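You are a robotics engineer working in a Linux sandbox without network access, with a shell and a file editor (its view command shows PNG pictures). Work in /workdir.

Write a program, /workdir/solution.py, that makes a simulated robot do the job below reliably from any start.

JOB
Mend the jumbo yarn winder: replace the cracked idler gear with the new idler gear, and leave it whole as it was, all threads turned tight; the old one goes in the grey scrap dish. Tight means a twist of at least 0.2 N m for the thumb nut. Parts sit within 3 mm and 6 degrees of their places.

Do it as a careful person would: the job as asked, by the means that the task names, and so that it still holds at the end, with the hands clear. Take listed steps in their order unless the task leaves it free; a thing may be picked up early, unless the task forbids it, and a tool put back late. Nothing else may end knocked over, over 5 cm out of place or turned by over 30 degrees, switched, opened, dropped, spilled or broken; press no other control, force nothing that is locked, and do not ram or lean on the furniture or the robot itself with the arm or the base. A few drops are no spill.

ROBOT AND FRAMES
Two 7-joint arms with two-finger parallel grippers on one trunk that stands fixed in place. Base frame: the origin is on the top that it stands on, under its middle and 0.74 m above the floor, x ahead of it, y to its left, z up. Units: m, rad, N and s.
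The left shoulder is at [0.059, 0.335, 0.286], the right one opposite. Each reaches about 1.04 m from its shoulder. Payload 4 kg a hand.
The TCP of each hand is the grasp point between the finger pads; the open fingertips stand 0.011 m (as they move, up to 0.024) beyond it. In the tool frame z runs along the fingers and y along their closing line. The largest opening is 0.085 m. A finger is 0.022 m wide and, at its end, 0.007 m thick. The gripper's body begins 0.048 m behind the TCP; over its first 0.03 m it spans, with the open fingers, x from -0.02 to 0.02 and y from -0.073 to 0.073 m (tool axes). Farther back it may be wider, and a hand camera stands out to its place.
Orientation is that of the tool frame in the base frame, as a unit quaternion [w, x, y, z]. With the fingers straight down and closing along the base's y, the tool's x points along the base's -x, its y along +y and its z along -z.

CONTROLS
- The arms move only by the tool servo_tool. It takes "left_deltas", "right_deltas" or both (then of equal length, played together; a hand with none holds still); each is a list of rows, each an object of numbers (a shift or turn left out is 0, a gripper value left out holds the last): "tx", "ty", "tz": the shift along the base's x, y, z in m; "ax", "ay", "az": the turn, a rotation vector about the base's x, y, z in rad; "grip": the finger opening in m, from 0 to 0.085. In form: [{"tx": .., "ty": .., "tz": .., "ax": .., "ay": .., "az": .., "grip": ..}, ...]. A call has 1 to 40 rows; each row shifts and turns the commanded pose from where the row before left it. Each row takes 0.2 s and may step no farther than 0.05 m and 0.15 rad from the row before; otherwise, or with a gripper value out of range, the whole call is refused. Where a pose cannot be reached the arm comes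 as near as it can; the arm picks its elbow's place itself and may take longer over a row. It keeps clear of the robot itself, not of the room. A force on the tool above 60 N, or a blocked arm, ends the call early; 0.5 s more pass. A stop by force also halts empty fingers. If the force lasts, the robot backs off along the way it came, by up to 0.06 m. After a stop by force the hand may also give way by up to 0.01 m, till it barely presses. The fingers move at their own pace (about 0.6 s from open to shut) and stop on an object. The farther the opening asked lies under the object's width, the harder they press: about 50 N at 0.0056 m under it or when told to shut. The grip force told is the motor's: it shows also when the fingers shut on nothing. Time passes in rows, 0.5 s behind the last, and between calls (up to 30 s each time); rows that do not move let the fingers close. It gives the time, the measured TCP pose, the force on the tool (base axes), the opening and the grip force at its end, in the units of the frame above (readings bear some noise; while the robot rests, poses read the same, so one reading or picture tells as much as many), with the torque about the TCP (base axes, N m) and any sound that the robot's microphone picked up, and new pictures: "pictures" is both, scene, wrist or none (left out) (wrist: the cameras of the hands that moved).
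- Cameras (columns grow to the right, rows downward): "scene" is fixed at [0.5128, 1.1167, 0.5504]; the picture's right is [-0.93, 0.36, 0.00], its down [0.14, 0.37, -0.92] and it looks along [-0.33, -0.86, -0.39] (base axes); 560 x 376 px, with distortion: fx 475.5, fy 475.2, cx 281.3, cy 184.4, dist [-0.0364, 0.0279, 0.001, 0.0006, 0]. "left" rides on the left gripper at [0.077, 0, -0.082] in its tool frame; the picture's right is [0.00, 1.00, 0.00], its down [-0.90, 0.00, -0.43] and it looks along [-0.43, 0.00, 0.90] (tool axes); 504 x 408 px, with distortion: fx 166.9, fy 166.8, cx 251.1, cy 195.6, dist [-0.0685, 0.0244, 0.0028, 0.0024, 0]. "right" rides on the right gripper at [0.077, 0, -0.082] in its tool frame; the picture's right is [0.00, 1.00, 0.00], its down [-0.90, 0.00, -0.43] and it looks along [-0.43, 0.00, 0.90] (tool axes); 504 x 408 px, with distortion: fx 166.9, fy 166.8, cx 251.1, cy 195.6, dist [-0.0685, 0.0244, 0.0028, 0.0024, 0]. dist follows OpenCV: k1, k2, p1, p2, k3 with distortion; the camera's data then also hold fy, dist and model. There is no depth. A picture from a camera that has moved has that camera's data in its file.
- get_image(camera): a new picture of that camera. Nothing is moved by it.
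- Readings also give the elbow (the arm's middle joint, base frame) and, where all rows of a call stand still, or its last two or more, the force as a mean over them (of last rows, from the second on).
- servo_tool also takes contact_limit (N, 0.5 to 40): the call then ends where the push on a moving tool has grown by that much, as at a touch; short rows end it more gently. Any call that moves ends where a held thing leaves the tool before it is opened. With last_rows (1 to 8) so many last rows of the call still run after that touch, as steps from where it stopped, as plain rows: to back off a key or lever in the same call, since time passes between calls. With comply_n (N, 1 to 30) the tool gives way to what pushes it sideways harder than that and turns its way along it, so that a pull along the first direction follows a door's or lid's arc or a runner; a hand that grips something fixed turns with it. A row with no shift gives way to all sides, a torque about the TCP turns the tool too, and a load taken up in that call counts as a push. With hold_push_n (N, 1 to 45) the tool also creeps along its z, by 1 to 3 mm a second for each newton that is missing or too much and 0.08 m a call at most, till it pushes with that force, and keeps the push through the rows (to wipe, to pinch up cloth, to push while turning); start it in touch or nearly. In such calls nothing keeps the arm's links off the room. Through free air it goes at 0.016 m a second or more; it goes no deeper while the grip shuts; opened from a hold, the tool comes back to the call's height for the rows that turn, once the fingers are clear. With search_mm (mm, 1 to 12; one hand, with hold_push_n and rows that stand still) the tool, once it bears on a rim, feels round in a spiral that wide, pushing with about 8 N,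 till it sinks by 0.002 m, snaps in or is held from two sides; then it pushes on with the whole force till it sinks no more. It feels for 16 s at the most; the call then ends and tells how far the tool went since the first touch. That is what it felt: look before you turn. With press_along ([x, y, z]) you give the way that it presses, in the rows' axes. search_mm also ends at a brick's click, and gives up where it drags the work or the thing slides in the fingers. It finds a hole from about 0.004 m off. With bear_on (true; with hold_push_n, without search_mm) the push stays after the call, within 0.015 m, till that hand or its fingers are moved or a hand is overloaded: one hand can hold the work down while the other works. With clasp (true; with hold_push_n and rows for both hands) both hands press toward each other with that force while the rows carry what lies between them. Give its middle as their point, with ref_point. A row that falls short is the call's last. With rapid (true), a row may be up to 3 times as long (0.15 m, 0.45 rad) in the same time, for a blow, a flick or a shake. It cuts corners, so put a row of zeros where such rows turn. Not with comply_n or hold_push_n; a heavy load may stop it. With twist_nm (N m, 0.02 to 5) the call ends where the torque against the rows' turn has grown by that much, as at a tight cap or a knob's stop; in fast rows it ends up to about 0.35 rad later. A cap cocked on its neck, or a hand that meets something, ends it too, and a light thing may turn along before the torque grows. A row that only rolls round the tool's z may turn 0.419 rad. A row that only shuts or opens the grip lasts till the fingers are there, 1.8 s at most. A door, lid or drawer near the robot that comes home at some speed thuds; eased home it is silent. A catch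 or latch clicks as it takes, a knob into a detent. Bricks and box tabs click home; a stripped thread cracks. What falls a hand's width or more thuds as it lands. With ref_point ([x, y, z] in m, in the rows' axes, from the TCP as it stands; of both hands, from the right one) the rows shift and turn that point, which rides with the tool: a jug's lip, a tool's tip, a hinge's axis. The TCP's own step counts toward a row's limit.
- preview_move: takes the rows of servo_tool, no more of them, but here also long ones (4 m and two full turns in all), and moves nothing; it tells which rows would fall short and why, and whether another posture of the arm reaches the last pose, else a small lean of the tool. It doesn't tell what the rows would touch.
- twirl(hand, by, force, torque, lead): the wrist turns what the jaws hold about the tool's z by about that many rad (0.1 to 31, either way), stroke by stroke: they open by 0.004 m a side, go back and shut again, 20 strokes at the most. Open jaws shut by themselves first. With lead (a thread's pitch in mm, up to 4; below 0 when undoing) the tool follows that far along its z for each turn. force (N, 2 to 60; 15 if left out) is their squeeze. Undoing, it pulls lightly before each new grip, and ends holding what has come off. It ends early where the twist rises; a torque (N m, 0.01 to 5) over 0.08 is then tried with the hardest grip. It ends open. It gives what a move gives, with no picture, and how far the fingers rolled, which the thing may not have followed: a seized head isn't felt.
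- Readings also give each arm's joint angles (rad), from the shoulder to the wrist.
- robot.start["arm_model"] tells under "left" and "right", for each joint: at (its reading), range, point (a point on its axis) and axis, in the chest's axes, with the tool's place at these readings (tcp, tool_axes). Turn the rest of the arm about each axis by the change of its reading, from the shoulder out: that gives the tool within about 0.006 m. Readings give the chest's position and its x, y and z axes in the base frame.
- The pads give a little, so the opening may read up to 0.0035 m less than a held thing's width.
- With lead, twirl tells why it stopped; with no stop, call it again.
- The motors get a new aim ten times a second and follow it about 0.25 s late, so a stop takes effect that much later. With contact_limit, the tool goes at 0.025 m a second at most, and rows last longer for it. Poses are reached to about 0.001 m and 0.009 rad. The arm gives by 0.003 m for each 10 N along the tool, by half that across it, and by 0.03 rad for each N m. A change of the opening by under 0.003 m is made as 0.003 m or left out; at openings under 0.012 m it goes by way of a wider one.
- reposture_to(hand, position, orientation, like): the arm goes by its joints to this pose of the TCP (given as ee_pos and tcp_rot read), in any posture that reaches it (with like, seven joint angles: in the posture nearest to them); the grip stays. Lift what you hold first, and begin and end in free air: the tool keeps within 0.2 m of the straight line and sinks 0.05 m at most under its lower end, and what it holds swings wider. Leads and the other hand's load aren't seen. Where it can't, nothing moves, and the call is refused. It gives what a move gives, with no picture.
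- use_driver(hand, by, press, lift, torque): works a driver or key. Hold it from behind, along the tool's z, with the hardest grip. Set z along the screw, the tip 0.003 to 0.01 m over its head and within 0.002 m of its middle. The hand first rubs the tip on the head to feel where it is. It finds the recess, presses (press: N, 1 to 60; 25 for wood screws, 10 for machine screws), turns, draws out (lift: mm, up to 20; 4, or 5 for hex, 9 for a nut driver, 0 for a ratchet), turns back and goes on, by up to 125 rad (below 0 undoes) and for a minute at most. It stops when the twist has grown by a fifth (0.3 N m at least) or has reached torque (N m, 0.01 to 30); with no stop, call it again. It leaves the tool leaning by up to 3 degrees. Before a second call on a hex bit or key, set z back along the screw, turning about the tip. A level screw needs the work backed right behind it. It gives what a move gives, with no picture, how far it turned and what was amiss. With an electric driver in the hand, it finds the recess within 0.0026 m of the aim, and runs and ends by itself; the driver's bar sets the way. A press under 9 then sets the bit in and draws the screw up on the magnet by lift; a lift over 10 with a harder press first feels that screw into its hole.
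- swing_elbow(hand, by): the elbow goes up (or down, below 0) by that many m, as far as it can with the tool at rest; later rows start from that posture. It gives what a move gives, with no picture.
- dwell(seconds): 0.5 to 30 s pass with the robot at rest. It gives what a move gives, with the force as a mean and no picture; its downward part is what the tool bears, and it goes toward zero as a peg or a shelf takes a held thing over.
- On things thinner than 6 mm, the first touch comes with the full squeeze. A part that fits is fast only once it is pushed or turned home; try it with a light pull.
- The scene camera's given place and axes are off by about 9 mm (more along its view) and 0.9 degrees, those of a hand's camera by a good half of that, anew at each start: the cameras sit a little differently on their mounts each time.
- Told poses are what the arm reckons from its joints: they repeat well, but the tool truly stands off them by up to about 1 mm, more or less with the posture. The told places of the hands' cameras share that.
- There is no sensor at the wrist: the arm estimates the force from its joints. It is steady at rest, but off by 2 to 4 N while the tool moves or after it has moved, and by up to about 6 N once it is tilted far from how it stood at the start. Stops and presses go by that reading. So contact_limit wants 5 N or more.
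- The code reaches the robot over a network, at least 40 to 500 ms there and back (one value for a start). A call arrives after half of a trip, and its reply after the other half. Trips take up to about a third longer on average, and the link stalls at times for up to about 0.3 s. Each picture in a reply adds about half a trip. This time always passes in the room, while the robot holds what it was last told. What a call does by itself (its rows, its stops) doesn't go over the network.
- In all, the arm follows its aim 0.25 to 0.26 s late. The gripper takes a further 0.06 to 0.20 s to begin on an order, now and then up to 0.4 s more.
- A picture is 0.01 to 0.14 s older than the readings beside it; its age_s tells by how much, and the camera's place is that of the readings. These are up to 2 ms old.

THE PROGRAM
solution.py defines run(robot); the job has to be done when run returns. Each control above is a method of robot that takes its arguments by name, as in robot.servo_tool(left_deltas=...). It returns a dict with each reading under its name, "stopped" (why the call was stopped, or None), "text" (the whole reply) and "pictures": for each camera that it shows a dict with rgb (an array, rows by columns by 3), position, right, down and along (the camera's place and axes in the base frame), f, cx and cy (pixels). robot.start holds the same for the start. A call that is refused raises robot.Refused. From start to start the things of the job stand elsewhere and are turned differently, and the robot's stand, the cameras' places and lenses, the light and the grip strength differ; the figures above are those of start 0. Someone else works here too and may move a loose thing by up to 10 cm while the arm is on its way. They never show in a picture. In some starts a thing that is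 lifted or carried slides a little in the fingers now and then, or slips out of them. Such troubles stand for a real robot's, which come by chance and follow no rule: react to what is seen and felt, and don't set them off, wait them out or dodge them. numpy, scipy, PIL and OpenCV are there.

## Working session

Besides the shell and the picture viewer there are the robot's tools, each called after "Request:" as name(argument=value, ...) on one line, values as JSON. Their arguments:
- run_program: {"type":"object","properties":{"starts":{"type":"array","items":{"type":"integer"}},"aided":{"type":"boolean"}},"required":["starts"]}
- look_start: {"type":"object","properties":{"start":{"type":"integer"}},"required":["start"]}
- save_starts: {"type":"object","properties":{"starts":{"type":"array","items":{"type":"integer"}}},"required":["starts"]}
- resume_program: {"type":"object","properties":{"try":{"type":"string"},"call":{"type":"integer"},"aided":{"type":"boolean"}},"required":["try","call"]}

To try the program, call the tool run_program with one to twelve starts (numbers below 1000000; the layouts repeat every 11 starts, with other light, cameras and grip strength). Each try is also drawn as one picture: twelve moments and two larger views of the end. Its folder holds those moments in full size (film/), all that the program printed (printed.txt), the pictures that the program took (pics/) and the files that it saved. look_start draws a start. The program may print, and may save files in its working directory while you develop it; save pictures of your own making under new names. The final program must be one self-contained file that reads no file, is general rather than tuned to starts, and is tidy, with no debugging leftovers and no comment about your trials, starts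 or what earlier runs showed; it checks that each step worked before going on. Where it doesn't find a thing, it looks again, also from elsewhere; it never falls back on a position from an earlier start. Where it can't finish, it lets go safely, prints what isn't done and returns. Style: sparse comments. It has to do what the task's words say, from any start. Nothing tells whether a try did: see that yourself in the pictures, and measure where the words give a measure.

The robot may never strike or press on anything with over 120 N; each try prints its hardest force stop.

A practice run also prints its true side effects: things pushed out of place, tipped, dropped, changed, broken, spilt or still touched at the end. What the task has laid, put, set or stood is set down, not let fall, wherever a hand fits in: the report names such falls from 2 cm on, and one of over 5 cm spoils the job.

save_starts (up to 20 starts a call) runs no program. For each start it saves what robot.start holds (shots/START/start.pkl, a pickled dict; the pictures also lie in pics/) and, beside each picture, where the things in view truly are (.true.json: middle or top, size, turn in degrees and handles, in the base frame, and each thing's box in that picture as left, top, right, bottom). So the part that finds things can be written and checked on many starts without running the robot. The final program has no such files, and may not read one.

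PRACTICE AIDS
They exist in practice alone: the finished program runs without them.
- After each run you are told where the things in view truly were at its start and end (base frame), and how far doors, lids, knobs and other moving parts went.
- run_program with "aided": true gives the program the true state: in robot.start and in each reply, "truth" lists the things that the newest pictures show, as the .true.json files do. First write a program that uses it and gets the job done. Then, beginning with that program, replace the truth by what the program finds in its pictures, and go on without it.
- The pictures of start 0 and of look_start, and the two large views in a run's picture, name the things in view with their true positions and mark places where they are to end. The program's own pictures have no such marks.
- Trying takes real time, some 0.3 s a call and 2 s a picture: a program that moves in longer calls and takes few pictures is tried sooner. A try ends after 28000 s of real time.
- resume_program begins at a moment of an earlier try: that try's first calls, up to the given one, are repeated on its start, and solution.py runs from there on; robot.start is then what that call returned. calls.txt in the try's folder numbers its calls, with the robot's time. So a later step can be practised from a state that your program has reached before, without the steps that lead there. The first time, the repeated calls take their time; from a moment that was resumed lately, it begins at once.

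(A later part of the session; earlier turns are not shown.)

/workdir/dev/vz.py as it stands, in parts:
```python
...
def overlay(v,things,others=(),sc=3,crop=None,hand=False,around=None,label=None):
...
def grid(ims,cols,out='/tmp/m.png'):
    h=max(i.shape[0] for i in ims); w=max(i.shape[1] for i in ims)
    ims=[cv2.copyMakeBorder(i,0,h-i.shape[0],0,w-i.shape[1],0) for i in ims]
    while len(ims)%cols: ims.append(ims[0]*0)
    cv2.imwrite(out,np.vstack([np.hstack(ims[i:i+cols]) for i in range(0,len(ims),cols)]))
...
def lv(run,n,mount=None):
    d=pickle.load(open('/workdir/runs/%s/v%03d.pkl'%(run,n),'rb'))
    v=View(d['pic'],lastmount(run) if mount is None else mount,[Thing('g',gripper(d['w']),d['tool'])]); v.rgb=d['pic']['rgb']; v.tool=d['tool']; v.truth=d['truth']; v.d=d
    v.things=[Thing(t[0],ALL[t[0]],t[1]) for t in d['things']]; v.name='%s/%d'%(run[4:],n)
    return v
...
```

```bash
cd /workdir && cat src/d_arm.py
```

```text
# ---------------------------------------------------------------- the arm

FINGERS_DOWN = pose(turn=(np.pi, 0, 0))
WRIST = np.array([0, 0, -0.3095])
NEAREST, FARTHEST = 0.245, 0.715
OPEN = 0.085


def upright(x, y, z, yaw):
    """The tool pointing down, with its camera toward yaw."""
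    return flat(x, y, z, yaw) @ FINGERS_DOWN


def raised(T, height):
    return pose(height * UP) @ T


def turned(T, turn, point):
    return pose(point, turn) @ pose(-np.asarray(point)) @ T


def tool_yaw(T):
    return np.arctan2(T[0, 1], -T[1, 1])


class Arm:
    def __init__(self, robot, hand):
        self.robot, self.hand = robot, hand
        start, model = robot.start, robot.start['arm_model'][hand]
        self.shoulder = np.array(model['point'][1]) @ start['chest axes'] + start['chest position']
        self.roll_sign = -np.sign(np.dot(model['axis'][6], model['tool_axes'][2]))
        self.swing_sign = np.sign(model['axis'][0][2])
        self.mount = np.zeros(6)
        self.read(start)
        self.first_view = View(start['pictures'][hand], self.mount, [Thing('hand', gripper(self.opening), self.T)])
        self.camera_to_tool = inv(self.first_view.told) @ self.T

    def read(self, reply, aim=None):
        """Take in a reply. The commanded pose isn't told, so it is tracked from the rows and the readings."""
        turn = Rotation.from_quat(np.roll(reply[self.hand + '_tcp_rot'], -1)).as_rotvec()
        self.T = pose(reply[self.hand + '_ee_pos'], turn)
        self.opening = reply[self.hand + '_gripper_width']
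        self.joints = np.array(reply[self.hand + '_joint angles'])
        self.stopped = reply.get('stopped')
        if aim is None or self.stopped or apart(self.T, aim) > 0.0015:
            self.aim, self.trust = self.T, 0.5
        else:
            off = inv(aim) @ self.T
            self.aim = aim @ pose(self.trust * off[:3, 3], self.trust * rotvec(off))
            self.trust = max(0.25, self.trust / (1 + self.trust))

    def move(self, *targets, step=0.03, turn=0.14, grip=None, **options):
        """Go straight through the target poses; false if the move was stopped or fell short."""
        rows, aims, at = [], [], self.aim
        for target in targets:
            shift, spin = target[:3, 3] - at[:3, 3], rotvec(target @ inv(at))
            count = int(max(1, np.ceil(norm(shift) / step), np.ceil(norm(spin) / turn)))
            for k in range(1, count + 1):
                rows.append(dict(zip(('tx', 'ty', 'tz', 'ax', 'ay', 'az'), (np.r_[shift, spin] / count).tolist())))
                aims.append(turned(pose(shift * k / count) @ at, spin * k / count, at[:3, 3] + shift * k / count))
            at = target
        if grip is not None:
            rows[0]['grip'] = float(grip)
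        for k in range(0, len(rows), 40):
            aim = aims[k:k + 40][-1]
            self.read(self.robot.servo_tool(**{self.hand + '_deltas': rows[k:k + 40]}, **options), aim)
            if self.stopped or apart(self.T, aim) > 0.01:
                return False
        return True

    def grip(self, opening):
        self.read(self.robot.servo_tool(**{self.hand + '_deltas': [{'grip': float(opening)}]}), self.aim)

    def roll(self, angle, advance=0.0, **options):
        """Turn about the tool's z, anticlockwise from above, and rise by advance."""
        count = int(np.ceil(abs(angle) / 0.4))
        return self.move(*[self.aim @ flat(z=-advance * k / count, yaw=-angle * k / count)
                           for k in range(1, count + 1)], turn=0.41, **options)

    def twirl(self, **options):
        self.read(self.robot.twirl(hand=self.hand, **options))
        return self.stopped or ''

    def wound_up(self):
        """Whether the shoulder has flipped over, so that its first and third joint stand the long way round."""
        return abs(self.joints[0]) + abs(self.joints[2]) > 3.5 or abs(self.joints[0]) > 2.9

    def unwind(self):
        like = self.joints * (0, 0, 0, 1, 0, 1, 0)
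        like[[0, 6]] = self.swing_sign * self.bearing(self.T[:3, 3]), self.roll_sign * self.twist(self.T)
        orientation = np.roll(Rotation.from_matrix(self.T[:3, :3]).as_quat(), 1)
        with suppress(self.robot.Refused):
            self.read(self.robot.reposture_to(hand=self.hand, position=self.T[:3, 3].tolist(),
                                              orientation=orientation.tolist(), like=like.tolist()))

    def look(self):
        view = View(self.robot.get_image(camera=self.hand)['pictures'][self.hand], self.mount)
        view.tool = view.told @ self.camera_to_tool
        view.blockers.append(Thing('hand', gripper(self.opening), view.tool))
        return view

    def bearing(self, point):
        return np.arctan2(point[1] - self.shoulder[1], point[0] - self.shoulder[0])

    def twist(self, T):
        """How far the wrist is rolled from the middle of its range at that pose."""
        return wrap(tool_yaw(T) - self.bearing(T[:3, 3]))

    def twist_now(self):
        about = 1.2 * self.roll_sign * self.joints[6]
        return about + wrap(self.twist(self.aim) - about)

    def reaches(self, T):
        return NEAREST <= norm(apply(T, WRIST) - self.shoulder) <= FARTHEST

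    def leaned(self, T, pivot):
        """T, leaned about pivot toward or away from the shoulder no more than it takes to be in reach."""
        axis = heading(self.bearing(pivot) + np.pi / 2)
        for angle in sorted(np.radians(np.arange(-45, 45, 0.5)), key=abs):
            if self.reaches(leaning := turned(T, angle * axis, pivot)):
                return leaning
        raise Failed('a place is out of reach')

    def route(self, goal):
        """Poses from here to goal that skirt the shoulder and keep the wrist within its range."""
        ends = self.aim, goal
        first, last = (T[:3, 3] - self.shoulder for T in ends)
        twists = self.twist_now(), self.twist(goal)
        leans = [rotvec(inv(upright(0, 0, 0, tool_yaw(T))) @ T) for T in ends]
        keep_off = min(norm(first[:2]), norm(last[:2]), 0.3)
        bearings = self.bearing(self.aim[:3, 3]), self.bearing(goal[:3, 3])
        sweep = abs(twists[1] - twists[0] + bearings[1] - bearings[0]) + norm(leans[1] - leans[0])
        poses = []
        for share in np.linspace(0, 1, int(max(norm((last - first)[:2]) / 0.02, sweep / 0.12)) + 2):
            point = first + share * (last - first)
            point[:2] *= max(1, keep_off / norm(point[:2]))
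            point += self.shoulder
            yaw = self.bearing(point) + twists[0] + share * (twists[1] - twists[0])
            poses.append(upright(*point, yaw) @ pose(turn=leans[0] + share * (leans[1] - leans[0])))
        return poses


# ---------------------------------------------------------------- the table

class Bench:
    """Where the table is bare, and how high the things on it stand."""

    PITCH, CORNER, TALLEST = 0.005, np.array([-0.5, -1.1]), 0.28

    def __init__(self):
        self.grid = cells(self.CORNER[0], 1.2, self.CORNER[1], 1.1, self.PITCH)
        self.top = np.zeros(self.grid.shape[:2], bool)
        self.clutter = np.zeros(self.grid.shape[:2], np.float32)

    def index(self, points):
        k = np.clip(((points[..., :2] - self.CORNER) / self.PITCH).round().astype(int), 0, np.array(self.top.shape) - 1)
        return k[..., 0], k[..., 1]

    def grown(self, cell_map, margin):
        size = 2 * round(margin / self.PITCH) + 1
        return cv2.dilate(np.float32(cell_map), cv2.getStructuringElement(cv2.MORPH_ELLIPSE, (size, size)))

    def heights(self, things):
        tops = np.zeros_like(self.clutter)
        solids = [apply(thing.T, points) for thing in things for points, _ in thing.shape.solids]
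        for points in sorted(solids, key=lambda p: p[:, 2].max()):
            rim = cv2.convexHull(np.stack(self.index(points)[::-1], 1).astype(np.int32))
            cv2.fillConvexPoly(tops, rim, float(points[:, 2].max()))
        return tops

    def survey(self, views, things):
        """What is neither table nor one of the things is clutter, as high as no picture sees the table through it."""
        def table_behind(points):
            return (painted(views, 'table', points) > 0.5).sum(0)

        known = self.grown(self.heights(things) > 0, 0.015) > 0
        bare = cv2.morphologyEx(np.uint8(table_behind(self.grid) >= 2), cv2.MORPH_OPEN, np.ones((3, 3)))
        labels = cv2.connectedComponents(np.uint8(bare | known))[1]
        joined_up = labels == labels[self.index(things[0].T[:3, 3])]
        rim = cv2.convexHull(np.argwhere(joined_up & (bare > 0))[:, ::-1].astype(np.int32))
        self.top = cv2.fillConvexPoly(np.zeros_like(bare), rim, 1) > 0
        strange = cv2.morphologyEx(np.uint8(self.top & ~joined_up), cv2.MORPH_OPEN, np.ones((5, 5))) > 0
        self.clutter[:] = 0.01 * strange
        for z in np.arange(0.02, self.TALLEST, 0.02):
            solid = table_behind(self.grid + z * UP) == 0
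            self.clutter[strange & solid] = z + 0.02

    def terrain(self, things, margin):
        return self.grown(np.maximum(self.heights(things), self.clutter), margin)

    def clearance(self, terrain, points, table=True):
        below = terrain[self.index(points)]
        return np.min(points[:, 2] - below, where=table | (below > 0), initial=1.0)

    def is_bare(self, view, spot, radius, others):
        """Whether a picture shows only table about a spot; if it doesn't, the spot counts as clutter from now on."""
        near = norm(self.grid - spot, axis=-1) < radius
        seen = painted([view], 'table', self.grid[near][None], others)
        if (seen < 0.2).sum() < 20:
            return True
        self.clutter[near] = np.maximum(self.clutter[near], 0.03)
        return False

    def room(self, blocked):
        return cv2.distanceTransform(np.uint8(~blocked), cv2.DIST_L2, 5) * self.PITCH
```

```bash
cd /workdir && sed -n 1,330p src/e_job.py
```

```text
# ---------------------------------------------------------------- the job

HIGH, HOVER = 0.31, 0.065
STROKE, THREAD_PITCH = 5.0, 0.001
ADVANCE = THREAD_PITCH * STROKE / (2 * np.pi)
ON_TABLE, ON_SEAT = (0.01, 0.01, 0.0005, 0, 0, 0.2), (0.0006, 0.0006, 0.0005, 0, 0, 0.2)
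PADS = flat(z=0.015)


class Job:
    def __init__(self, robot):
        self.robot = robot
        self.arms = [Arm(robot, hand) for hand in ('left', 'right')]
        self.first_views = [View(robot.start['pictures']['scene'], np.zeros(6))] + [a.first_view for a in self.arms]
        self.arm, self.bench = None, Bench()
        self.frame, self.dish = Thing('frame', FRAME), Thing('scrap dish', DISH, folds=4)
        self.crank, self.spindle = Thing('crank', CRANK, folds=30), Thing('spindle', SPINDLE, folds=10)
        self.head = Part('winding head', HEAD, HEAD_SEAT, 1, (0.0155, 0, 0.087), 0.0325, 0.016)
        self.nuts = [Part('thumb nut', NUT, seat, 16, (0, 0, 0.0275), 0.027, 0.008) for seat in NUT_SEATS]
        self.bridge = Part('gear bridge', BRIDGE, BRIDGE_SEAT, 1, (0.031, 0, 0.0255), 0.03, 0.029)
        self.old, self.new = (Part(name, shape, GEAR_SEAT, 13, (0, 0, 0.041), 0.0236, 0.038)
                              for name, shape in (('cracked gear', OLD_GEAR), ('new gear', NEW_GEAR)))
        self.parts = [self.head, *self.nuts, self.bridge, self.old, self.new]
        self.held, self.hold, self.slid, self.fallen = None, None, False, None

    def things(self, *but):
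        return [thing for thing in (self.frame, self.crank, self.spindle, self.dish, *self.parts)
                if thing.T is not None and thing not in (self.fallen, *but)]

    # ---- moving

    def move(self, *targets, **options):
        arrived = self.arm.move(*targets, **options)
        if self.held:
            self.held.T = self.arm.T @ self.hold
            if self.arm.opening < self.held.width - 0.008 or 'left the' in (self.arm.stopped or ''):
                self.held, self.fallen = None, self.held
                raise Dropped
        return arrived

    def lifts(self, poses, grip):
        """How far each tool pose has to rise to clear what stands there, and the arm's own fold."""
        body = hand_cloud(max(self.arm.opening, grip or 0))
        if self.held:
            body = np.vstack([body, apply(self.hold, self.held.cloud)])
        terrain = self.bench.terrain(self.things(self.held), 0.015)
        clearances = np.array([self.bench.clearance(terrain, apply(T, body)) for T in poses])
        wrists = np.array([apply(T, WRIST) for T in poses]) - self.arm.shoulder
        unfolded = np.sqrt(np.maximum(NEAREST ** 2 - norm(wrists[:, :2], axis=1) ** 2, 0)) - wrists[:, 2]
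        return np.maximum((0.012 if self.held else 0.025) - clearances, unfolded)

    def path(self, goal, grip):
        route = self.arm.route(goal)
        levels, lifts = np.array([T[2, 3] for T in route]), self.lifts(route, grip)
        needed = levels + (lifts if self.held else np.maximum(lifts, 0))
        needed[[0, -1]] = np.maximum(needed, levels)[[0, -1]]
        steps = np.abs(np.subtract.outer(*[np.arange(len(route))] * 2))
        heights = (needed - 0.02 * np.maximum(steps - 1, 0)).max(1)
        poses = [raised(T, lift) for T, lift in zip(route, heights - levels)]
        return [self.arm.leaned(T, T[:3, 3]) for T in (poses[0], *poses, poses[-1])] + [goal]

    def rise(self, height):
        T = raised(self.arm.aim, max(0, height - self.arm.aim[2, 3]))
        self.move(self.arm.leaned(T, T[:3, 3]))

    def travel(self, goal, grip=None):
        """Go to goal over whatever stands in the way."""
        for again in (False, True):
            if self.arm.wound_up() and (again or not self.held):
                self.rise(0.36)
                self.arm.unwind()
            if self.move(*self.path(goal, grip), step=0.04, grip=grip):
                return
        raise Failed('the arm does not get where it should')

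    def ease(self, goal, step=0.004, limit=8):
        """A guarded move; gives by how much it ended short of goal."""
        self.move(goal, step=step, contact_limit=limit)
        return apart(self.arm.T, goal)

    def let_go(self):
        part, self.held = self.held, None
        self.arm.grip(part.width + 0.012)
        self.move(raised(self.arm.aim, 0.02), raised(self.arm.aim, HOVER), step=0.01)

    # ---- finding things

    def look_down(self, point, height, twist=None, aside=0.04):
        """A picture with the camera that high and that far aside of point."""
        arm, grip = self.arm, None if self.held else OPEN
        yaw = arm.bearing(point) + (np.clip(arm.twist_now(), -2.4, 2.4) if twist is None else twist)
        T = upright(*(np.r_[point[:2], height] + (aside - 0.077) * heading(yaw)), yaw)
        T = raised(T, max(0, self.lifts([T], grip)[0]))
        self.travel(arm.leaned(T, T[:3, 3]), grip)
        return arm.look()

    def look_round(self, T, height, spread):
        """Four pictures from all sides, and from places along the x of T."""
        first = np.sign(self.arm.twist_now()) or 1
        return [self.look_down(apply(T, (x * spread, 0, 0)), height, first * twist)
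                for x, twist in ((0, 2.35), (-1, 0.8), (1, -0.8), (0, -2.35))]

    def find_winder(self):
        views, best = self.first_views, (0.0, None)
        for bearing in (None, 0.0, 0.8, 1.5):
            if bearing is not None:
                for arm in self.arms:
                    outward = bearing * np.sign(arm.shoulder[1])
                    arm.move(*arm.route(upright(*(arm.shoulder + 0.35 * heading(outward))[:2], 0.42, outward)))
                views = [arm.look() for arm in self.arms]
            for spot in patches(views, 'white', 0.055, 0.035, (0.3, 0), 0.9, count=12):
                guesses = turns(spot, 1, np.pi / 18, inv(CRANK_SEAT))
                best = max(best, search(SKETCH, views, guesses, span=0.024, gap=4), key=lambda found: found[0])
            if best[0] > 0.35:
                break
        if best[0] < 0.2:
            raise Failed('the winder was not found')
        return best[1]

    def calibrate(self, views):
        """Fit the winder's place and the hand camera's mount together."""
        rigid = [self.frame, self.crank] + [part for part in (self.bridge, *self.nuts) if part.seated]
        riders = [self.spindle] + [part for part in self.parts if part.seated and part not in rigid]
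        before = self.frame.T
        if fit(rigid, views, (0.01, 0.01, 0, 0, 0, 0.05), self.things(*rigid), calibrate=True) < 0.4:
            raise Failed('the winder does not look as it should')
        for thing in riders:
            thing.T = self.frame.T @ inv(before) @ thing.T

    def phase(self, wheel, views):
        """Measure how a wheel is turned on its pin."""
        yaws = np.linspace(-np.pi, np.pi, max(8, 64 // wheel.folds), endpoint=False) / wheel.folds
        others = self.things(wheel)
        best = search(wheel.shape, views, [wheel.T @ flat(yaw=yaw) for yaw in yaws], others, span=0.001, gap=1.5)[1]
        if best is not None:
            trial = wheel.at(best)
            fit([trial], views, ON_SEAT, others, (2, 1.5, 1.5))
            wheel.T = wheel.T @ flat(yaw=yaw_of(inv(wheel.T) @ trial.T))

    def survey(self):
        guess = self.find_winder()
        self.arm, idle = sorted(self.arms, key=lambda arm: norm(guess[:3, 3] - arm.shoulder))
        outward = np.sign(idle.shoulder[1]) * np.pi / 3
        aside = (idle.shoulder + 0.3 * heading(outward))[:2]
        idle.move(*idle.route(upright(*aside, 0.45, outward + np.clip(idle.twist_now(), -2, 2))), step=0.045)
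        self.bench.clutter[:] = Bench.TALLEST
        views = self.look_round(guess, HIGH, 0.08)
        nearby = [guess @ flat(yaw=yaw) for yaw in np.radians(np.arange(-12, 13, 3))]
        sketch = Thing('winder', SKETCH, search(SKETCH, views, nearby, span=0.024, gap=4)[1])
        if sketch.T is None:
            raise Failed('the winder was not found')
        fit([sketch], views, (0.01, 0.01, 0, 0, 0, 0.05), reaches=(10, 8, 6, 4, 3), calibrate=True)
        self.frame.T, self.crank.T, self.spindle.T = sketch.T, sketch.T @ CRANK_SEAT, sketch.T @ SPINDLE_SEAT
        for part in (self.head, *self.nuts, self.bridge, self.old):
            part.T, part.seated = sketch.T @ part.seat, True
        self.phase(self.crank, views)
        self.calibrate(views)
        for thing in (self.new, self.dish):
            self.spot(thing, views, guess[:3, 3], 0.6)
        views += self.first_views[1:]
        self.bench.survey(views, self.things())
        for thing in (self.new, self.dish):
            if thing.T is None:
                hints = patches(self.first_views, thing.paint, min(thing.radius, 0.05), 0.015, guess[:2, 3], 0.6,
                                self.things(), count=3)
                views.append(self.hunt(thing, guess[:3, 3], hints))
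                self.bench.survey(views, self.things())

    def spot(self, thing, views, centre, span):
        """Find a thing that stands on the table within span of centre, in these pictures."""
        others = self.things(thing)
        spots = patches(views, thing.paint, min(thing.radius, 0.05), min(thing.height / 2, 0.03), centre, span, others)
        step = 7 if thing.shape is NUT else min(0.005 / thing.radius, np.pi / 2 / thing.folds)
        guesses = [T for spot in (centre, *spots) for T in turns((*spot[:2], 0), thing.folds, step)]
        score, T = search(thing.shape, views, guesses, others)
        trial = thing.at(T)
        if score < 0.25 or fit([trial], views, ON_TABLE, others) < 0.5:
            return False
        thing.T = trial.T
        return True

    def hunt(self, thing, about, hints=()):
        """Look for a thing from above, from more places while it isn't found; gives the picture that shows it."""
        ring = [about + far * heading(way) for far in (0.12, 0.3) for way in np.arange(4) * np.pi / 2]
        for k, point in enumerate([*hints, about, *ring]):
            if point[0] > 0.05 and 0.15 < norm((point - self.arm.shoulder)[:2]) < 0.72:
                view = self.look_down(point, 0.2, (0.0, 1.5, -1.5)[k % 3])
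                if self.spot(thing, [view], point, 0.3):
                    return view
        raise Failed(f'the {thing.name} was not found')

    def is_there(self, thing, view):
        """Whether a picture shows a thing about where it should be; if so, its pose is refined."""
        trial = thing.at(thing.T)
        slack, reaches = (ON_SEAT, (3, 2, 1.5)) if thing.seated else (ON_TABLE, (6, 4, 3, 2, 1.5))
        if fit([trial], [view], slack, self.things(thing), reaches) < 0.45 or apart(trial.T, thing.T) > 0.006:
            return False
        thing.T = trial.T
        return True

    def confirm(self, thing):
        """Look whether a loose thing is where it should be; if it isn't, find it."""
        view = self.arm.look()
        if self.is_there(thing, view) or thing.seated:
            return True
        if not self.spot(thing, [view], thing.T[:3, 3], 0.15):
            self.hunt(thing, thing.T[:3, 3])
        return False

    def fit_held(self, view, hold, loose=False):
        """The held part's hold as fitted from a first guess, and the share of its rim that matches."""
        part = self.held
        trial, spin = part.at(view.tool @ hold), 0.1 if part.folds == 13 else 0.003
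        slack = (0.004, 0.0007, 0.004, 0.005, 0.1, spin) if loose else (0.003, 0.0007, 0.0004, 0.003, 0.01, spin)
        share = fit([trial], [view], slack, self.things(part), (3, 2, 1.5, 1.5), view.tool @ PADS)
        return inv(view.tool) @ trial.T, share

    def sight(self):
        """Measure the held part in the fingers, and notice if it has slid there; gives the picture."""
        part, view, before = self.held, self.arm.look(), self.hold
        rim = view.outline(part.shape, view.tool @ before)[0]

        def drift(hold):
            return norm(view.project(apply(view.tool @ hold, rim)) - view.project(apply(view.tool @ before, rim)), axis=1).mean()

        self.hold, share = self.fit_held(view, before)
        guesses = [view.tool @ PADS @ pose((0, 0, z), (0, pitch, 0)) @ inv(PADS) @ before
                   for z in np.arange(-0.003, 0.013, 0.003) for pitch in np.radians(np.arange(-24, 25, 6))]
        guess = search(part.shape, [view], guesses, self.things(part), span=0.005, gap=1.5)[1]
        if guess is not None:
            hold, loose_share = self.fit_held(view, inv(view.tool) @ guess, loose=True)
            L('drift %.1f %.1f' % (drift(self.hold), drift(hold)), loose_share > share + 0.15)
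            if loose_share > share + 0.15 and drift(hold) > 3:
                self.hold = hold
        self.slid |= drift(self.hold) > 2.5
        part.T = view.tool @ self.hold
        return view

    def recover(self):
        """Find the part that has slipped out of the hand."""
        part = self.fallen
        part.seated = False
        self.look_round(flat(*part.T[:2, 3]), 0.2, 0.0)
        self.hunt(part, part.T[:3, 3])
        self.fallen = None

    # ---- picking and placing

    def grasps(self, part):
        """The tool's poses in the part's frame, each side's from upright to ever more leaning."""
        for yaw in (np.pi, 0):
            yield [upright(*part.grasp, yaw) @ pose((0, 0, 0.024), (0, lean, 0)) @ flat(z=-0.024 - 0.011 * abs(lean))
                   for lean in sorted(np.radians(np.arange(-40, 41)), key=abs)]

    def suits_seat(self, part, G):
        if part in self.nuts:
            return tilt_of(G @ FINGERS_DOWN) < 0.01
        tool = self.frame.T @ part.seat @ G
        return tilt_of(G @ FINGERS_DOWN) < 0.1 and self.arm.reaches(tool) and abs(self.arm.twist(tool)) < 2.65

    def plan_grasp(self, part):
        """The best tool pose in the part's frame to take it."""
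        arm, body, options = self.arm, hand_cloud(part.width + 0.014), []
        terrain = self.bench.terrain(self.things(part), 0.005)
        for k in range(1 if part.seated else part.folds):
            T = part.T @ flat(yaw=2 * np.pi * k / part.folds)
            for side, leanings in enumerate(self.grasps(part)):
                usable = [G for G in leanings if arm.reaches(T @ G)]
                fitting = next((G for G in usable if self.suits_seat(part, G)), None)
                for G in usable[:1] if fitting is None else [fitting]:
                    twist = abs(arm.twist(T @ G))
                    clearance = 1 if part.seated else self.bench.clearance(terrain, apply(T @ G, body), table=False)
                    cost = (2 * (fitting is None) + 100 * max(0, 0.005 - clearance) + 3 * tilt_of(G @ FINGERS_DOWN)
                            + 0.5 * side + 0.1 * twist + 20 * max(0, twist - 2.65))
                    options.append((cost, T, G))
        if not options:
            raise Failed(f'the {part.name} is out of reach')
        _, part.T, G = min(options, key=lambda option: option[0])
        return G

    def take_hold(self, part, hold):
        self.held, self.hold, self.slid = part, hold, False
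        self.hold = self.fit_held(self.arm.look(), hold)[0]

    def pick(self, part):
        """Take a part and lift it free; tells whether this grasp will do for putting it on its seat."""
        opening = part.width + (0.026 if part is self.head else 0.014)
        for _ in range(6):
            G = self.plan_grasp(part)
            self.travel(raised(part.T @ G, HOVER), opening)
            if not self.confirm(part):
                continue
            self.move(raised(part.T @ G, 0.04))
            if self.ease(part.T @ G) < 0.002:
                self.arm.grip(0)
                if abs(self.arm.opening - part.width) < 0.003:
                    self.take_hold(part, inv(G))
                    if self.ease(raised(self.arm.aim, part.rise + 0.005 if part.seated else 0.01), 0.003, 20) > 0.003:
                        raise Failed(f'the {part.name} does not come off')
                    part.seated = False
                    return self.suits_seat(part, G)
                self.arm.grip(opening)
            self.move(raised(self.arm.aim, HOVER), step=0.01)
        raise Failed(f'the {part.name} could not be gripped')

    def free_spot(self, part):
        """A bare place on the table for the held part: in easy reach, near its seat, with room for the hand."""
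        arm, bench, others = self.arm, self.bench, self.things(part)
        tops = np.maximum(bench.heights(others), bench.clutter)
        loose = bench.heights([thing for thing in (self.dish, *self.parts) if thing in others and not thing.seated])
        margins = ((~bench.top, 0.05), (tops > 0, 0.025), (tops > 0.1, 0.06),
                   (loose > 0, 0.09 if part is self.head else 0.045))
        lack = sum(np.maximum(0, min(part.radius, 0.065) + margin - bench.room(blocked)) for blocked, margin in margins)
        out = norm((bench.grid - arm.shoulder)[..., :2], axis=-1)
        cost = 20 * (lack + np.maximum(0, np.abs(out - 0.45) - 0.17)) + norm(bench.grid - self.frame.T[:3, 3], axis=-1)
        cost[~bench.top | (tops > 0) | (bench.grid[..., 0] < 0.05)] = np.inf
        terrain, body, options = bench.terrain(others, 0.01), hand_cloud(part.width + 0.02), []
        for _ in range(12):
            k = np.unravel_index(cost.argmin(), cost.shape)
            spot, price = bench.grid[k], cost[k]
            cost[norm(bench.grid - spot, axis=-1) < 0.025] = np.inf
            for twist in np.linspace(-2.4, 2.4, 9):
                T = flat(*spot, arm.bearing(spot) + twist - tool_yaw(inv(self.hold)))
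                tool = T @ inv(self.hold)
                squeeze = max(0, 0.02 - bench.clearance(terrain, apply(tool, body), table=False))
                if np.isfinite(price) and arm.reaches(tool):
                    options.append((price + 20 * squeeze + 0.01 * abs(twist - arm.twist_now()), T))
        if not options:
```

```bash
cd /workdir && sed -n 330,600p src/e_job.py; cat dev/hooks.py dev/vz.py dev/odd.py dev/exp2.py
```

```text
        if not options:
            raise Failed('there is no room on the table')
        return min(options, key=lambda option: option[0])[1]

    def set_down(self, goal):
        """Lower the held part till it bears, and open the hand."""
        part = self.held
        self.move(raised(goal, 0.02), step=0.015)
        self.ease(raised(goal, -0.008), 0.002, 6)
        if self.arm.T[2, 3] - goal[2, 3] > 0.003:
            self.ease(raised(goal, -0.008), 0.002, 8)
        part.T = flat(*part.T[:2, 3], 0, yaw_of(part.T))
        self.let_go()

    def park(self):
        part = self.held
        for _ in range(3):
            T = self.free_spot(part)
            self.travel(raised(T @ inv(self.hold), 0.04))
            if self.bench.is_bare(self.sight(), T[:3, 3], min(part.radius, 0.065) + 0.01, self.things()):
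                break
        self.set_down(T @ inv(self.hold))
        self.confirm(part)

    def fetch(self, part):
        """Take a part in a grasp that suits its seat, by way of a better place if need be."""
        for _ in range(3):
            if self.pick(part):
                return
            self.park()
        raise Failed(f'no grasp of the {part.name} suits its seat')

    # ---- taking apart

    def take_off(self, part):
        if part.seated:
            self.pick(part)
            self.park()

    def note_head(self):
        """See from two sides which way the head leans: the spindle under it is turned the same way."""
        self.phase(self.head, [self.look_down(self.spindle.T[:3, 3], 0.23, twist, 0.11) for twist in (-0.8, 0.8)])
        self.spindle.T = raised(self.head.T, -HEAD_SEAT[2, 3])

    def measure(self):
        views = self.look_round(self.frame.T, 0.14, 0.06)
        self.calibrate(views)
        for wheel in (self.crank, self.spindle, self.old):
            self.phase(wheel, views)

    def over_stud(self, nut, height, twist):
        stud = apply(self.frame.T @ nut.seat, (0, 0, height))
        return self.arm.leaned(upright(*(stud + nut.grasp), self.arm.bearing(stud) + twist), stud + 0.011 * UP)

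    def unscrew(self, nut):
        if not nut.seated:
            return
        arm, height = self.arm, 0.0
        self.travel(raised(self.over_stud(nut, 0, -STROKE / 2), 0.03), nut.width + 0.012)
        if self.ease(self.over_stud(nut, 0, -STROKE / 2)) > 0.003:
            raise Failed('the hand does not get round a thumb nut')
        for stroke in range(16):
            arm.grip(0)
            if abs(arm.opening - nut.width) > 0.003:
                raise Failed('a thumb nut is not in the fingers')
            arm.roll(STROKE, ADVANCE)
            height = min(height + ADVANCE, 0.006)
            if stroke >= 6:
                low = arm.T
                self.held, self.hold = nut, inv(low) @ raised(self.frame.T @ nut.seat, height)
                if self.ease(raised(low, 0.008), 0.001, 8) < 0.002:
                    nut.seated = False
                    self.take_hold(nut, self.hold)
                    return self.park()
                self.move(low)
                self.held = None
            arm.grip(nut.width + 0.009)
            arm.roll(-STROKE)
            self.move(self.over_stud(nut, height, -STROKE / 2))
        raise Failed('a thumb nut does not come off')

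    def in_dish(self):
        gear = apply(inv(self.dish.T) @ self.old.T, (0, 0, 0.01))
        return np.abs(gear[:2]).max() < 0.035 and gear[2] < 0.03

    def scrap(self):
        """Lay the cracked gear in the dish."""
        arm, gear = self.arm, self.old

        def over_dish():
            centre = self.dish.T[:3, 3] + DISH_FLOOR * UP
            T = flat(*centre, arm.bearing(centre) + twist - tool_yaw(inv(self.hold)))
            tool = arm.leaned(T @ inv(self.hold), centre)
            return raised(tool, centre[2] - apply(tool @ self.hold, gear.shape.corners)[:, 2].min())

        for _ in range(3):
            if self.in_dish():
                return
            self.pick(gear)
            twist = np.clip(arm.twist_now(), -1, 1)
            for _ in range(4):
                self.travel(raised(over_dish(), 0.05))
                self.sight()
                if self.confirm(self.dish):
                    break
            self.set_down(over_dish())
            self.confirm(self.dish)
            gear.T = raised(gear.T, DISH_FLOOR)
            self.confirm(gear)
        raise Failed('the cracked gear does not stay in the dish')

    # ---- putting together

    def aim_at_seat(self, seat):
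        """The tool pose that brings the held part to a seat (winder's frame), from one picture of both."""
        view = self.sight()
        if self.slid:
            raise Slid
        marks = [thing.at(thing.T) for thing in (self.frame, self.crank)]
        slack = (0.001, 0.001, 0.0005, 0.002, 0.002, 0.003)
        fit(marks, [view], slack, self.things(self.frame, self.crank), (3, 2, 1.5))
        return marks[0].T @ seat @ inv(self.hold)

    def insert(self, part, seat, tries):
        """Lower the held part onto its seat, trying again a little aside (mm) or turned (degrees) while it snags."""
        self.travel(raised(self.frame.T @ seat @ inv(self.hold), part.rise + 0.012))
        for x, y, yaw in tries:
            goal = self.aim_at_seat(seat @ flat(x / 1000, y / 1000, 0, np.radians(yaw)))
            self.move(raised(goal, part.rise + 0.005), raised(goal, part.rise + 0.002), step=0.002)
            self.ease(raised(goal, -0.002), 0.0015, 7)
            if self.arm.T[2, 3] - goal[2, 3] < 0.002:
                part.T, part.seated = self.frame.T @ seat, True
                self.let_go()
                if not self.is_there(part, self.arm.look()):
                    L('# not there')
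                return
            self.move(raised(goal, part.rise + 0.008), step=0.004)
        raise Slid

    def fit_gear(self):
        """Put on the new gear, turned so that its teeth pass between those of both neighbours."""
        views = [self.look_down(self.frame.T[:3, 3], 0.12)]
        votes = 0
        for wheel, seat in ((self.crank, CRANK_SEAT), (self.spindle, SPINDLE_SEAT)):
            self.phase(wheel, views)
            votes += np.exp(-1j * wheel.folds * yaw_of(inv(self.frame.T @ seat) @ wheel.T))
        self.fetch(self.new)
        self.insert(self.new, GEAR_SEAT @ flat(yaw=np.angle(votes) / 13), ASIDE + [(0, 0, 7), (0, 0, -7)])

    def fit_bridge(self):
        self.fetch(self.bridge)
        self.insert(self.bridge, BRIDGE_SEAT, ASIDE)

    def fit_head(self):
        self.phase(self.spindle, [self.look_down(self.spindle.T[:3, 3], 0.12, twist) for twist in (-0.8, 0.8)])
        self.fetch(self.head)
        seat = flat(*HEAD_SEAT[:3, 3], yaw_of(inv(self.frame.T) @ self.spindle.T))
        self.insert(self.head, seat, [(0, 0, yaw) for yaw in (0, 4, -4, 8, -8, 12, -12)])

    def start_thread(self, nut):
        """Set the held nut on its stud and turn it till it resists a pull."""
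        arm = self.arm
        nut_yaw = arm.bearing(apply(self.frame.T, nut.seat[:3, 3])) + STROKE / 2 - tool_yaw(inv(self.hold))
        seat = nut.seat @ flat(yaw=nut_yaw - yaw_of(self.frame.T))
        stud = apply(self.frame.T @ seat, (0, 0, 0.007))
        self.travel(raised(arm.leaned(self.frame.T @ raised(seat, 0.006) @ inv(self.hold), stud), 0.012))
        for x, y, _ in ASIDE:
            goal = arm.leaned(self.aim_at_seat(seat @ flat(x / 1000, y / 1000, 0.006)), stud)
            self.move(raised(goal, 0.005), step=0.002)
            self.ease(raised(goal, -0.004), 0.001, 6)
            arm.roll(-STROKE, -ADVANCE)
            low = arm.T
            if self.ease(raised(low, 0.006), 0.001, 7) > 0.003:
                self.move(low)
                self.held, nut.T, nut.seated = None, self.frame.T @ nut.seat, True
                return
            arm.roll(STROKE, 0.002)
        raise Slid

    def screw_on(self, nut):
        arm = self.arm
        self.fetch(nut)
        self.start_thread(nut)
        for stroke in range(1, 7):
            arm.grip(nut.width + 0.009)
            arm.roll(STROKE)
            self.move(self.over_stud(nut, 0.006 - stroke * ADVANCE, STROKE / 2))
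            arm.grip(nut.width - 0.002)
            arm.roll(-STROKE, -ADVANCE)
        arm.grip(nut.width + 0.009)
        arm.roll(STROKE * 0.75)
        self.move(self.over_stud(nut, 0.001, STROKE / 4))
        if not any('twist' in arm.twirl(by=10, lead=1000 * THREAD_PITCH, torque=torque) for torque in (0.3, 0.3, 0.22)):
            raise Failed('a thumb nut does not get tight')
        self.move(raised(arm.aim, 0.03), step=0.01)

    def inspect(self):
        views = self.look_round(self.frame.T, 0.22, 0.0)
        for part in (self.new, self.bridge, *self.nuts, self.head):
            trial = part.at(part.T)
            share = fit([trial], views, (0.003, 0.003, 0.003, 0.05, 0.05, 0.1), self.things(part))
            if share < 0.4 or apart(trial.T, self.frame.T @ part.seat) > 0.003 or tilt_of(trial.T) > 0.1:
                raise Failed(f'the {part.name} does not sit as it should')
        self.look_down(self.dish.T[:3, 3], 0.15, 0.0)
        self.confirm(self.dish)
        self.confirm(self.old)
        self.scrap()

    # ---- the steps

    def steps(self):
        return [('find the winder, the new gear and the dish', self.survey),
                ('note how the winding head sits', self.note_head),
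                ('take off the winding head', self.take_off, self.head),
                ('measure the winder', self.measure),
                *[('take off a thumb nut', self.unscrew, nut) for nut in self.nuts],
                ('take off the gear bridge', self.take_off, self.bridge),
                ('put the cracked gear in the dish', self.scrap),
                ('put on the new gear', self.fit_gear),
                ('put back the gear bridge', self.fit_bridge),
                *[('put back and tighten a thumb nut', self.screw_on, nut) for nut in self.nuts],
                ('put back the winding head', self.fit_head),
                ('check the result', self.inspect)]

    def persist(self, action, *args):
        """Do a step; begin it anew after a part has fallen, or has slid in the fingers."""
        for _ in range(6):
            with suppress(Dropped, Slid):
                if self.fallen:
                    self.recover()
                if self.held:
                    self.park()
                return action(*args)
        raise Failed('a part keeps slipping or does not go onto its seat')

    def withdraw(self):
        with suppress(Failed, Dropped, self.robot.Refused):
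            if self.held:
                self.park()
        with suppress(Failed, Dropped, self.robot.Refused):
            if self.arm and not self.held:
                self.arm.grip(max(self.arm.opening, 0.04))
                self.rise(HIGH)


ASIDE = [(0, 0, 0), (0, 0, 0), (1, 0, 0), (-1, 0, 0), (0, 1, 0), (0, -1, 0)]


def run(robot):
    job = Job(robot)
    steps = job.steps()
    try:
        while steps:
            job.persist(*steps[0][1:])
            del steps[0]
    except (Failed, robot.Refused) as reason:
        print(f'Stopped because {reason}. Not done:', '; '.join(step[0] for step in steps))
    job.withdraw()


# ======== dev hooks
import pickle, sys, traceback, time as _time
cv2.setNumThreads(1)
D = dict(n=0, depth=0, t=0.0, truth=[], job=None, calls=0, reply=None)
_log = open('log.txt', 'w')
def L(*a):
    _log.write('%6.1f c%d %s%s\n' % (D['t'], D['calls'], '  ' * D['depth'], ' '.join(str(x) for x in a))); _log.flush()
def P(T):
    if T is None: return 'None'
    up = T[2, 2] > 0
    return '(%.1f %.1f %.1f y%.1f t%.1f)' % (*(T[:3, 3] * 1e3), np.degrees(yaw_of(T) if up else tool_yaw(T)), np.degrees(tilt_of(T if up else T @ FINGERS_DOWN)))
def S(x):
    if isinstance(x, Thing): return x.name
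    if isinstance(x, np.ndarray) and x.shape == (4, 4): return P(x)
    if isinstance(x, np.ndarray): return str(x.round(4))
    if isinstance(x, View): return 'v%s' % getattr(x, 'n', '')
    if isinstance(x, (list, tuple)): return '[' + ','.join(S(y) for y in x[:5]) + (',..' if len(x) > 5 else '') + ']'
    if isinstance(x, float): return '%.4g' % x
    if callable(x): return x.__name__
    return str(x)
class Spy:
    def __init__(s, r): s.r = r; s.start = r.start; s.Refused = r.Refused
    def __getattr__(s, name):
        def call(**k):
            rep = getattr(s.r, name)(**k); D['calls'] += 1; D['t'] = rep.get('time', D['t'])
            if rep.get('truth'): D['truth'] = rep['truth']
            if name == 'get_image': D['pic'] = rep
            else:
                D['reply'] = rep
                h = k.get('hand') or ('left' if 'left_deltas' in k else 'right')
                T = pose(rep[h + '_ee_pos'], Rotation.from_quat(np.roll(rep[h + '_tcp_rot'], -1)).as_rotvec())
                txt = ' | '.join(l for l in rep['text'].split('\n') if not l.startswith(('left_', 'right_', 'chest', 'time', 'picture')) and 'joints allow' not in l)
                rows = k.get(h + '_deltas', [])
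                L('.', name[:5], len(rows), {a: b for a, b in k.items() if not a.endswith('deltas') and a != 'hand'} or '', P(T), 'w%.1f' % (1e3 * rep[h + '_gripper_width']), 'g%.0f' % rep[h + '_grip_force'], 'F', rep[h + '_ft_force'], 'Tz', rep[h + '_wrist_torque'][2], 'q', np.round(rep[h + '_joint angles'], 2).tolist(), 'ez%.2f' % rep[h + '_elbow'][2], txt)
            return rep
        return call
SEEN = set()
_look = Arm.look
def look(self):
    v = _look(self); v.n = D['n']; D['n'] += 1; j = D['job']
    pickle.dump(dict(pic=D['pic']['pictures'][self.hand], tool=v.tool, w=self.opening, mount=self.mount.copy(), truth=D['pic'].get('truth'), t=D['t'],
                     things=[(t.name, t.T, getattr(t, 'seated', None)) for t in j.things()], held=j.held and j.held.name, hold=j.hold), open('v%03d.pkl' % v.n, 'wb'))
    L('look', v.n, P(v.tool))
    for t in j.things():
        c = [x for x in D['pic'].get('truth') or [] if x['name'] == NAMES.get(t.name) and 'centre' in x]
        if not c: continue
        T = v.tool @ j.hold if t is j.held and j.hold is not None else t.T
        m = apply(T, (t.shape.corners.max(0) + t.shape.corners.min(0)) / 2)
        x = min(c, key=lambda x: norm(m - x['centre'])); d = (x['centre'] - m) * 1e3
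        if t.name == 'thumb nut' and len(c) == 1 and min(j.nuts, key=lambda n: norm(n.T[:3, 3] - x['centre'])) is not t: continue
        key = (id(t), tuple((d / 3).round()))
        if t.name not in ('crank', 'spindle') and (norm(d) > (2.5 if t is j.held else 5) or abs(x['tilt'] - np.degrees(tilt_of(T))) > 3) and key not in SEEN:
            SEEN.add(key); L('# OFF', t.name, 'held' if t is j.held else '', d.round(1), 'tool', (d @ v.tool[:3, :3]).round(1), 'tilt', x['tilt'], 'believed %.0f' % np.degrees(tilt_of(T)), 'v%d' % v.n)
    return v
Arm.look = look
NAMES = {'winding head': 'winding head', 'thumb nut': 'thumb nut', 'gear bridge': 'gear bridge', 'cracked gear': 'cracked idler gear', 'new gear': 'idler gear', 'scrap dish': 'grey scrap dish', 'crank': 'crank wheel', 'spindle': 'spindle gear'}
def TR(t):
    c = [x for x in D['truth'] if x['name'] == NAMES.get(t.name) and 'centre' in x]
    if not c or t.T is None: return ''
    m = apply(t.T, (t.shape.corners.max(0) + t.shape.corners.min(0)) / 2)
    x = min(c, key=lambda x: norm(m - x['centre']))
    return 'TRUE d=%s y%.0f t%.0f' % (((m - x['centre']) * 1e3).round(1), x['yaw'], x['tilt'])
_fit = fit
def fit(things, views, *a, **k):
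    b = P(things[0].T); r = _fit(things, views, *a, **k)
    L('fit', things[0].name, S(views), b, '->', P(things[0].T), 'share %.2f' % r, TR(things[0]), 'mount %s' % (views[0].mount * 1e3).round(1) if k.get('calibrate') else '')
    return r
_search = search
def search(*a, **k):
    r = _search(*a, **k); L('search', len(a[2]), '%.2f' % r[0], P(r[1])); return r
def trace(name, f):
    def g(self, *a, **k):
        L('>', name, *[S(x) for x in a], k or ''); D['depth'] += 1
        if name == 'persist': save(self)
        try: r = f(self, *a, **k)
        except BaseException as e: L('!!', name, repr(e)); raise
        finally: D['depth'] -= 1
        if r is not None: L('<', name, S(r), ('hold ' + S((self.hold[:3, 3] * 1e3).round(1)) + S(np.degrees(rotvec(self.hold @ FINGERS_DOWN @ flat(yaw=-yaw_of(self.hold @ FINGERS_DOWN))).round(1)))) if name == 'sight' and self.held else '')
        if name == 'sight' and self.slid: L('# slid')
        return r
    g.__name__ = name
    return g
def state(j):
    ts = (j.frame, j.crank, j.spindle, j.dish, *j.parts)
    return dict(top=np.packbits(j.bench.top), clutter=np.float16(j.bench.clutter), things=[(t.T, t.seated, getattr(t, 'seat', None)) for t in ts], hand=j.arm and j.arm.hand, mount=j.arm and j.arm.mount, step=D['step'], calls=D['calls'])
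def save(j):
    pickle.dump(state(j), open('ck%02d.pkl' % D['step'], 'wb')); L('# step', D['step'], 'call', D['calls']); D['step'] += 1
D['step'] = 0
for _n, _f in list(vars(Job).items()):
    if callable(_f) and _n not in ('__init__', 'things', 'move', 'grasps', 'steps', 'lifts', 'path', 'suits_seat', 'in_dish', 'fit_held'): setattr(Job, _n, trace(_n, _f))
_init = Job.__init__
def init(self, robot): D['job'] = self; _init(self, robot)
Job.__init__ = init
_run = run
def run(robot):
    pickle.dump(robot.start, open('start.pkl', 'wb'))
    try: _run(Spy(robot))
    finally: L('end', traceback.format_exc()); print('t', D['t'], 'looks', D['n'])
import pickle,sys,time,glob,os
sys.path.insert(0,'/workdir/dev')
for f in sorted(glob.glob('/workdir/src/[a-z]_*.py')): exec(compile(open(f).read(),f,'exec'))
def toolT(p,q): return pose(p,Rotation.from_quat(np.roll(q,-1)).as_rotvec())
def startviews(s):
    d=pickle.load(open(f'/workdir/shots/{s}/start.pkl','rb')); V={}
    for c,p in d['pictures'].items():
        V[c]=View(p,np.zeros(6),[] if c=='scene' else [Thing('g',gripper(.085),toolT(d[c+'_ee_pos'],d[c+'_tcp_rot']))]); V[c].rgb=p['rgb']
    return d,V
def loadv(f,mount):
    d=pickle.load(open('/workdir/runs/'+f+'.pkl','rb')); T=np.eye(4); T[:3,:3]=d['R']; T[:3,3]=d['p']
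    v=View(d['pic'],mount,[Thing('g',gripper(d['w']),T)]); v.rgb=d['pic']['rgb']; v.tool=T; v.name=f; v.truth=d['truth']; return v
def overlay(v,things,others=(),sc=3,crop=None,hand=False,around=None,label=None):
    im=cv2.resize(v.rgb[:,:,::-1],None,fx=sc,fy=sc,interpolation=cv2.INTER_CUBIC)
    def dot(uv,c):
        for p in uv:
            if np.abs(p).max()<2000: cv2.circle(im,tuple(np.round(((p+.5)*sc-.5)*16).astype(int).tolist()),14,c,-1,cv2.LINE_AA,4)
    for t in things:
        P,n,_=v.outline(t.shape,t.T,[o for o in list(things)+list(others) if o is not t])
        if len(P): dot(v.project(apply(t.T,P)),(255,0,255))
    for b in v.blockers if hand else []:
        P,_,_=b.shape.silhouette(apply(inv(b.T),v.camera()[:3,3]),.002); dot(v.project(apply(b.T,P)),(255,255,0))
    if around:
        c=v.project(apply(things[0].T,things[0].shape.corners.mean(0))); c=np.clip(c,around,v.size-around).astype(int); crop=(c[0]-around,c[1]-around,c[0]+around,c[1]+around)
    if crop: im=im[int(crop[1]*sc):int(crop[3]*sc),int(crop[0]*sc):int(crop[2]*sc)].copy()
    if label: cv2.putText(im,label,(3,13),0,.45,(0,255,255),1)
    return im
def grid(ims,cols,out='/tmp/m.png'):
    h=max(i.shape[0] for i in ims); w=max(i.shape[1] for i in ims)
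    ims=[cv2.copyMakeBorder(i,0,h-i.shape[0],0,w-i.shape[1],0) for i in ims]
    while len(ims)%cols: ims.append(ims[0]*0)
    cv2.imwrite(out,np.vstack([np.hstack(ims[i:i+cols]) for i in range(0,len(ims),cols)]))
ALL={'frame':FRAME,'crank':CRANK,'spindle':SPINDLE,'scrap dish':DISH,'winding head':HEAD,'thumb nut':NUT,'gear bridge':BRIDGE,'cracked gear':OLD_GEAR,'new gear':NEW_GEAR}
def lastmount(run):
    return pickle.load(open(sorted(glob.glob('/workdir/runs/%s/v*.pkl'%run))[-1],'rb'))['mount']
def lv(run,n,mount=None):
    d=pickle.load(open('/workdir/runs/%s/v%03d.pkl'%(run,n),'rb'))
    v=View(d['pic'],lastmount(run) if mount is None else mount,[Thing('g',gripper(d['w']),d['tool'])]); v.rgb=d['pic']['rgb']; v.tool=d['tool']; v.truth=d['truth']; v.d=d
    v.things=[Thing(t[0],ALL[t[0]],t[1]) for t in d['things']]; v.name='%s/%d'%(run[4:],n)
    return v
def true_of(v,name,near):
    c=[x for x in v.truth if x['name']==name and 'centre' in x]
    return min(c,key=lambda x:norm(np.array(x['centre'])-near)) if c else None
import sys,re,numpy as np
for d in [a for a in sys.argv[1:] if a[0]!='-']:
    print('=====',d)
    for l in open(d+'/log.txt'):
        if not re.match(r'\s*[\d.]+ c\d+ ',l): continue
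        l=l.rstrip(); body=l[l.index(' ',l.index(' c')+1):]; depth=(len(body)-len(body.lstrip())-1)//2; t=body.strip(); show=False
        head=l[:l.index(' ',l.index(' c')+1)]
        if t.startswith('!!') or t.startswith('#') and not t.startswith('# step') or t.startswith('< confirm False') or t.startswith('> hunt') or t.startswith('> aim_at_seat') and '-a' in sys.argv: show=True
        if t.startswith('> persist') and '-s' in sys.argv: show=True; t=t[10:40]
        m=re.match(r'< ease ([\d.e-]+)',t)
        if t.startswith('fit'):
            sh=float(re.search(r'share ([\d.]+)',t)[1]); e=re.search(r'TRUE d=\[([^\]]*)\]',t)
            if sh<0.5 or (e and np.abs(np.array(e[1].split(),float)).max()>2.2): show=True; t=re.sub(r'\(.*?\) -> ','',t)
        if t.startswith('. ') and ('out of reach' in t or 'thud' in t or 'sound' in t or 'left the' in t or 'crack' in t or t.startswith(('. repos',))): show=True; t=re.sub(r' q \[.*?\] ez\S+','',t)
        if t.startswith('> insert') or t.startswith('> start_thread'): k=0
        if t.startswith('> aim_at_seat'):
            k+=1
            if k>1: show=True; t='RETRY %d after %s'%(k,laststop)
        if t.startswith('. ') and 'contact_limit' in t: laststop=re.search(r'\(.*?\)',t)[0]
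        if t.startswith('. twirl'): show=True; t='twirl '+t[t.index('fingers rolled'):][:70]
        if show: print(head,t[:200])

_tw = Arm.twirl
def tw(self, **k):
    r = _tw(self, **k)
    if D.get('measured') or 'twist' not in r: return r
    D['measured'] = 1
    def yaw():
        c = [x for x in self.robot.get_image(camera=self.hand).get('truth') or [] if x['name'] == 'thumb nut']
        return min(c, key=lambda x: norm(x['centre'] - self.T[:3, 3]))['yaw'] if c else None
    out = [(D['reply'][self.hand + '_wrist_torque'][2], yaw())]; self.grip(0)
    for i in range(9):
        self.roll(-0.04); self.move(self.aim, self.aim, self.aim); out.append((D['reply'][self.hand + '_wrist_torque'][2], yaw() if i % 2 == 0 else None))
    L('# torque', out); self.grip(0.039)
    return r
Arm.twirl = tw
```

```bash
cd /workdir && cat > /tmp/a.py <<'E'
from vz import *
ims=[]
for run,ns in (('025_start9',(56,57,58,59)),('025_start12',(68,69,70,71))):
    for n in ns:
        v=lv(run,n); ims.append(overlay(v,[],sc=1,label=v.name))
        print(n,[ {k:x[k] for k in x if k not in ('box',)} for x in v.truth if x.get('tilt',0)>5])
grid(ims,4)
E
PYTHONPATH=dev python3 /tmp/a.py; grep -n -A12 'left the' runs/025_start12/log.txt | cut -c1-220 | head -80
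```

```text
522: 450.8 c179         . servo 14  (358.2 -386.2 106.7 y-10.9 t1.8) w0.0 g32 F [0.1, 0.4, -0.7] Tz -0.06 q [-0.82, 0.5, -0.84, 2.2, 0.57, 0.71, -0.61] ez0.66 stopped in row 7 (right hand): the held thing left the tool; 
523- 450.8 c179         !! travel Dropped()
524- 450.8 c179       !! insert Dropped()
525- 450.8 c179     !! fit_gear Dropped()
526- 450.8 c179   > recover 
527- 450.8 c179     > look_round (357.8 -386.4 0.0 y0.0 t0.0) 0.2 0 
528- 450.8 c179       > look_down [ 0.3578 -0.3864  0.    ] 0.2 -2.35 
529- 450.8 c179         > travel (387.8 -364.8 200.0 y-144.4 t0.0) 0.085 
530- 456.5 c180           . servo 24  (388.4 -364.4 201.4 y-144.4 t0.2) w85.2 g0 F [2.2, -1.3, 0.2] Tz -0.21 q [-0.45, 0.21, -0.4, 2.02, 0.1, 0.93, -2.52] ez0.70 
531- 456.5 c181         look 33 (388.4 -364.5 201.4 y-144.3 t0.3)
532- 456.5 c181       < look_down v33 
533- 456.5 c181       > look_down [ 0.3578 -0.3864  0.    ] 0.2 -0.8 
534- 456.5 c181         > travel (336.8 -355.9 200.0 y-55.6 t0.0) 0.085 
--
1046: 835.3 c361         . servo 27  (447.6 -434.6 117.0 y-16.2 t0.4) w0.0 g31 F [1.4, -0.5, -0.2] Tz -0.12 q [-0.85, 0.65, -0.87, 1.92, 0.65, 0.87, -0.64] ez0.63 stopped in row 4 (right hand): the held thing left the to
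1047- 835.3 c361         !! travel Dropped()
1048- 835.3 c361       !! start_thread Dropped()
1049- 835.3 c361     !! screw_on Dropped()
1050- 835.3 c361   > recover 
1051- 835.3 c361     > look_round (447.8 -434.9 0.0 y0.0 t0.0) 0.2 0 
1052- 835.3 c361       > look_down [ 0.4478 -0.4349  0.    ] 0.2 -2.35 
1053- 835.3 c361         > travel (479.5 -415.9 200.0 y-149.0 t0.0) 0.085 
1054- 841.0 c362           . servo 24  (479.9 -416.5 199.7 y-148.9 t0.2) w85.2 g0 F [1.2, 0.3, 0.1] Tz -0.19 q [-0.45, 0.42, -0.34, 1.72, 0.16, 1.03, -2.55] ez0.67 
1055- 841.0 c363         look 67 (479.8 -416.8 199.7 y-148.9 t0.0)
1056- 841.0 c363       < look_down v67 
1057- 841.0 c363       > look_down [ 0.4478 -0.4349  0.    ] 0.2 -0.8 
1058- 841.0 c363         > travel (429.4 -402.8 200.0 y-60.2 t0.0) 0.085 Traceback (most recent call last):
  File "/tmp/a.py", line 1, in <module>
    from vz import *
  File "/workdir/dev/vz.py", line 3, in <module>
    for f in sorted(glob.glob('/workdir/src/[a-z]_*.py')): exec(compile(open(f).read(),f,'exec'))
                                                           ~~~~^^^^^^^^^^^^^^^^^^^^^^^^^^^^^^^^^^
  File "/workdir/src/a_geom.py", line 4, in <module>
    import cv2
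ModuleNotFoundError: No module named 'cv2'
```

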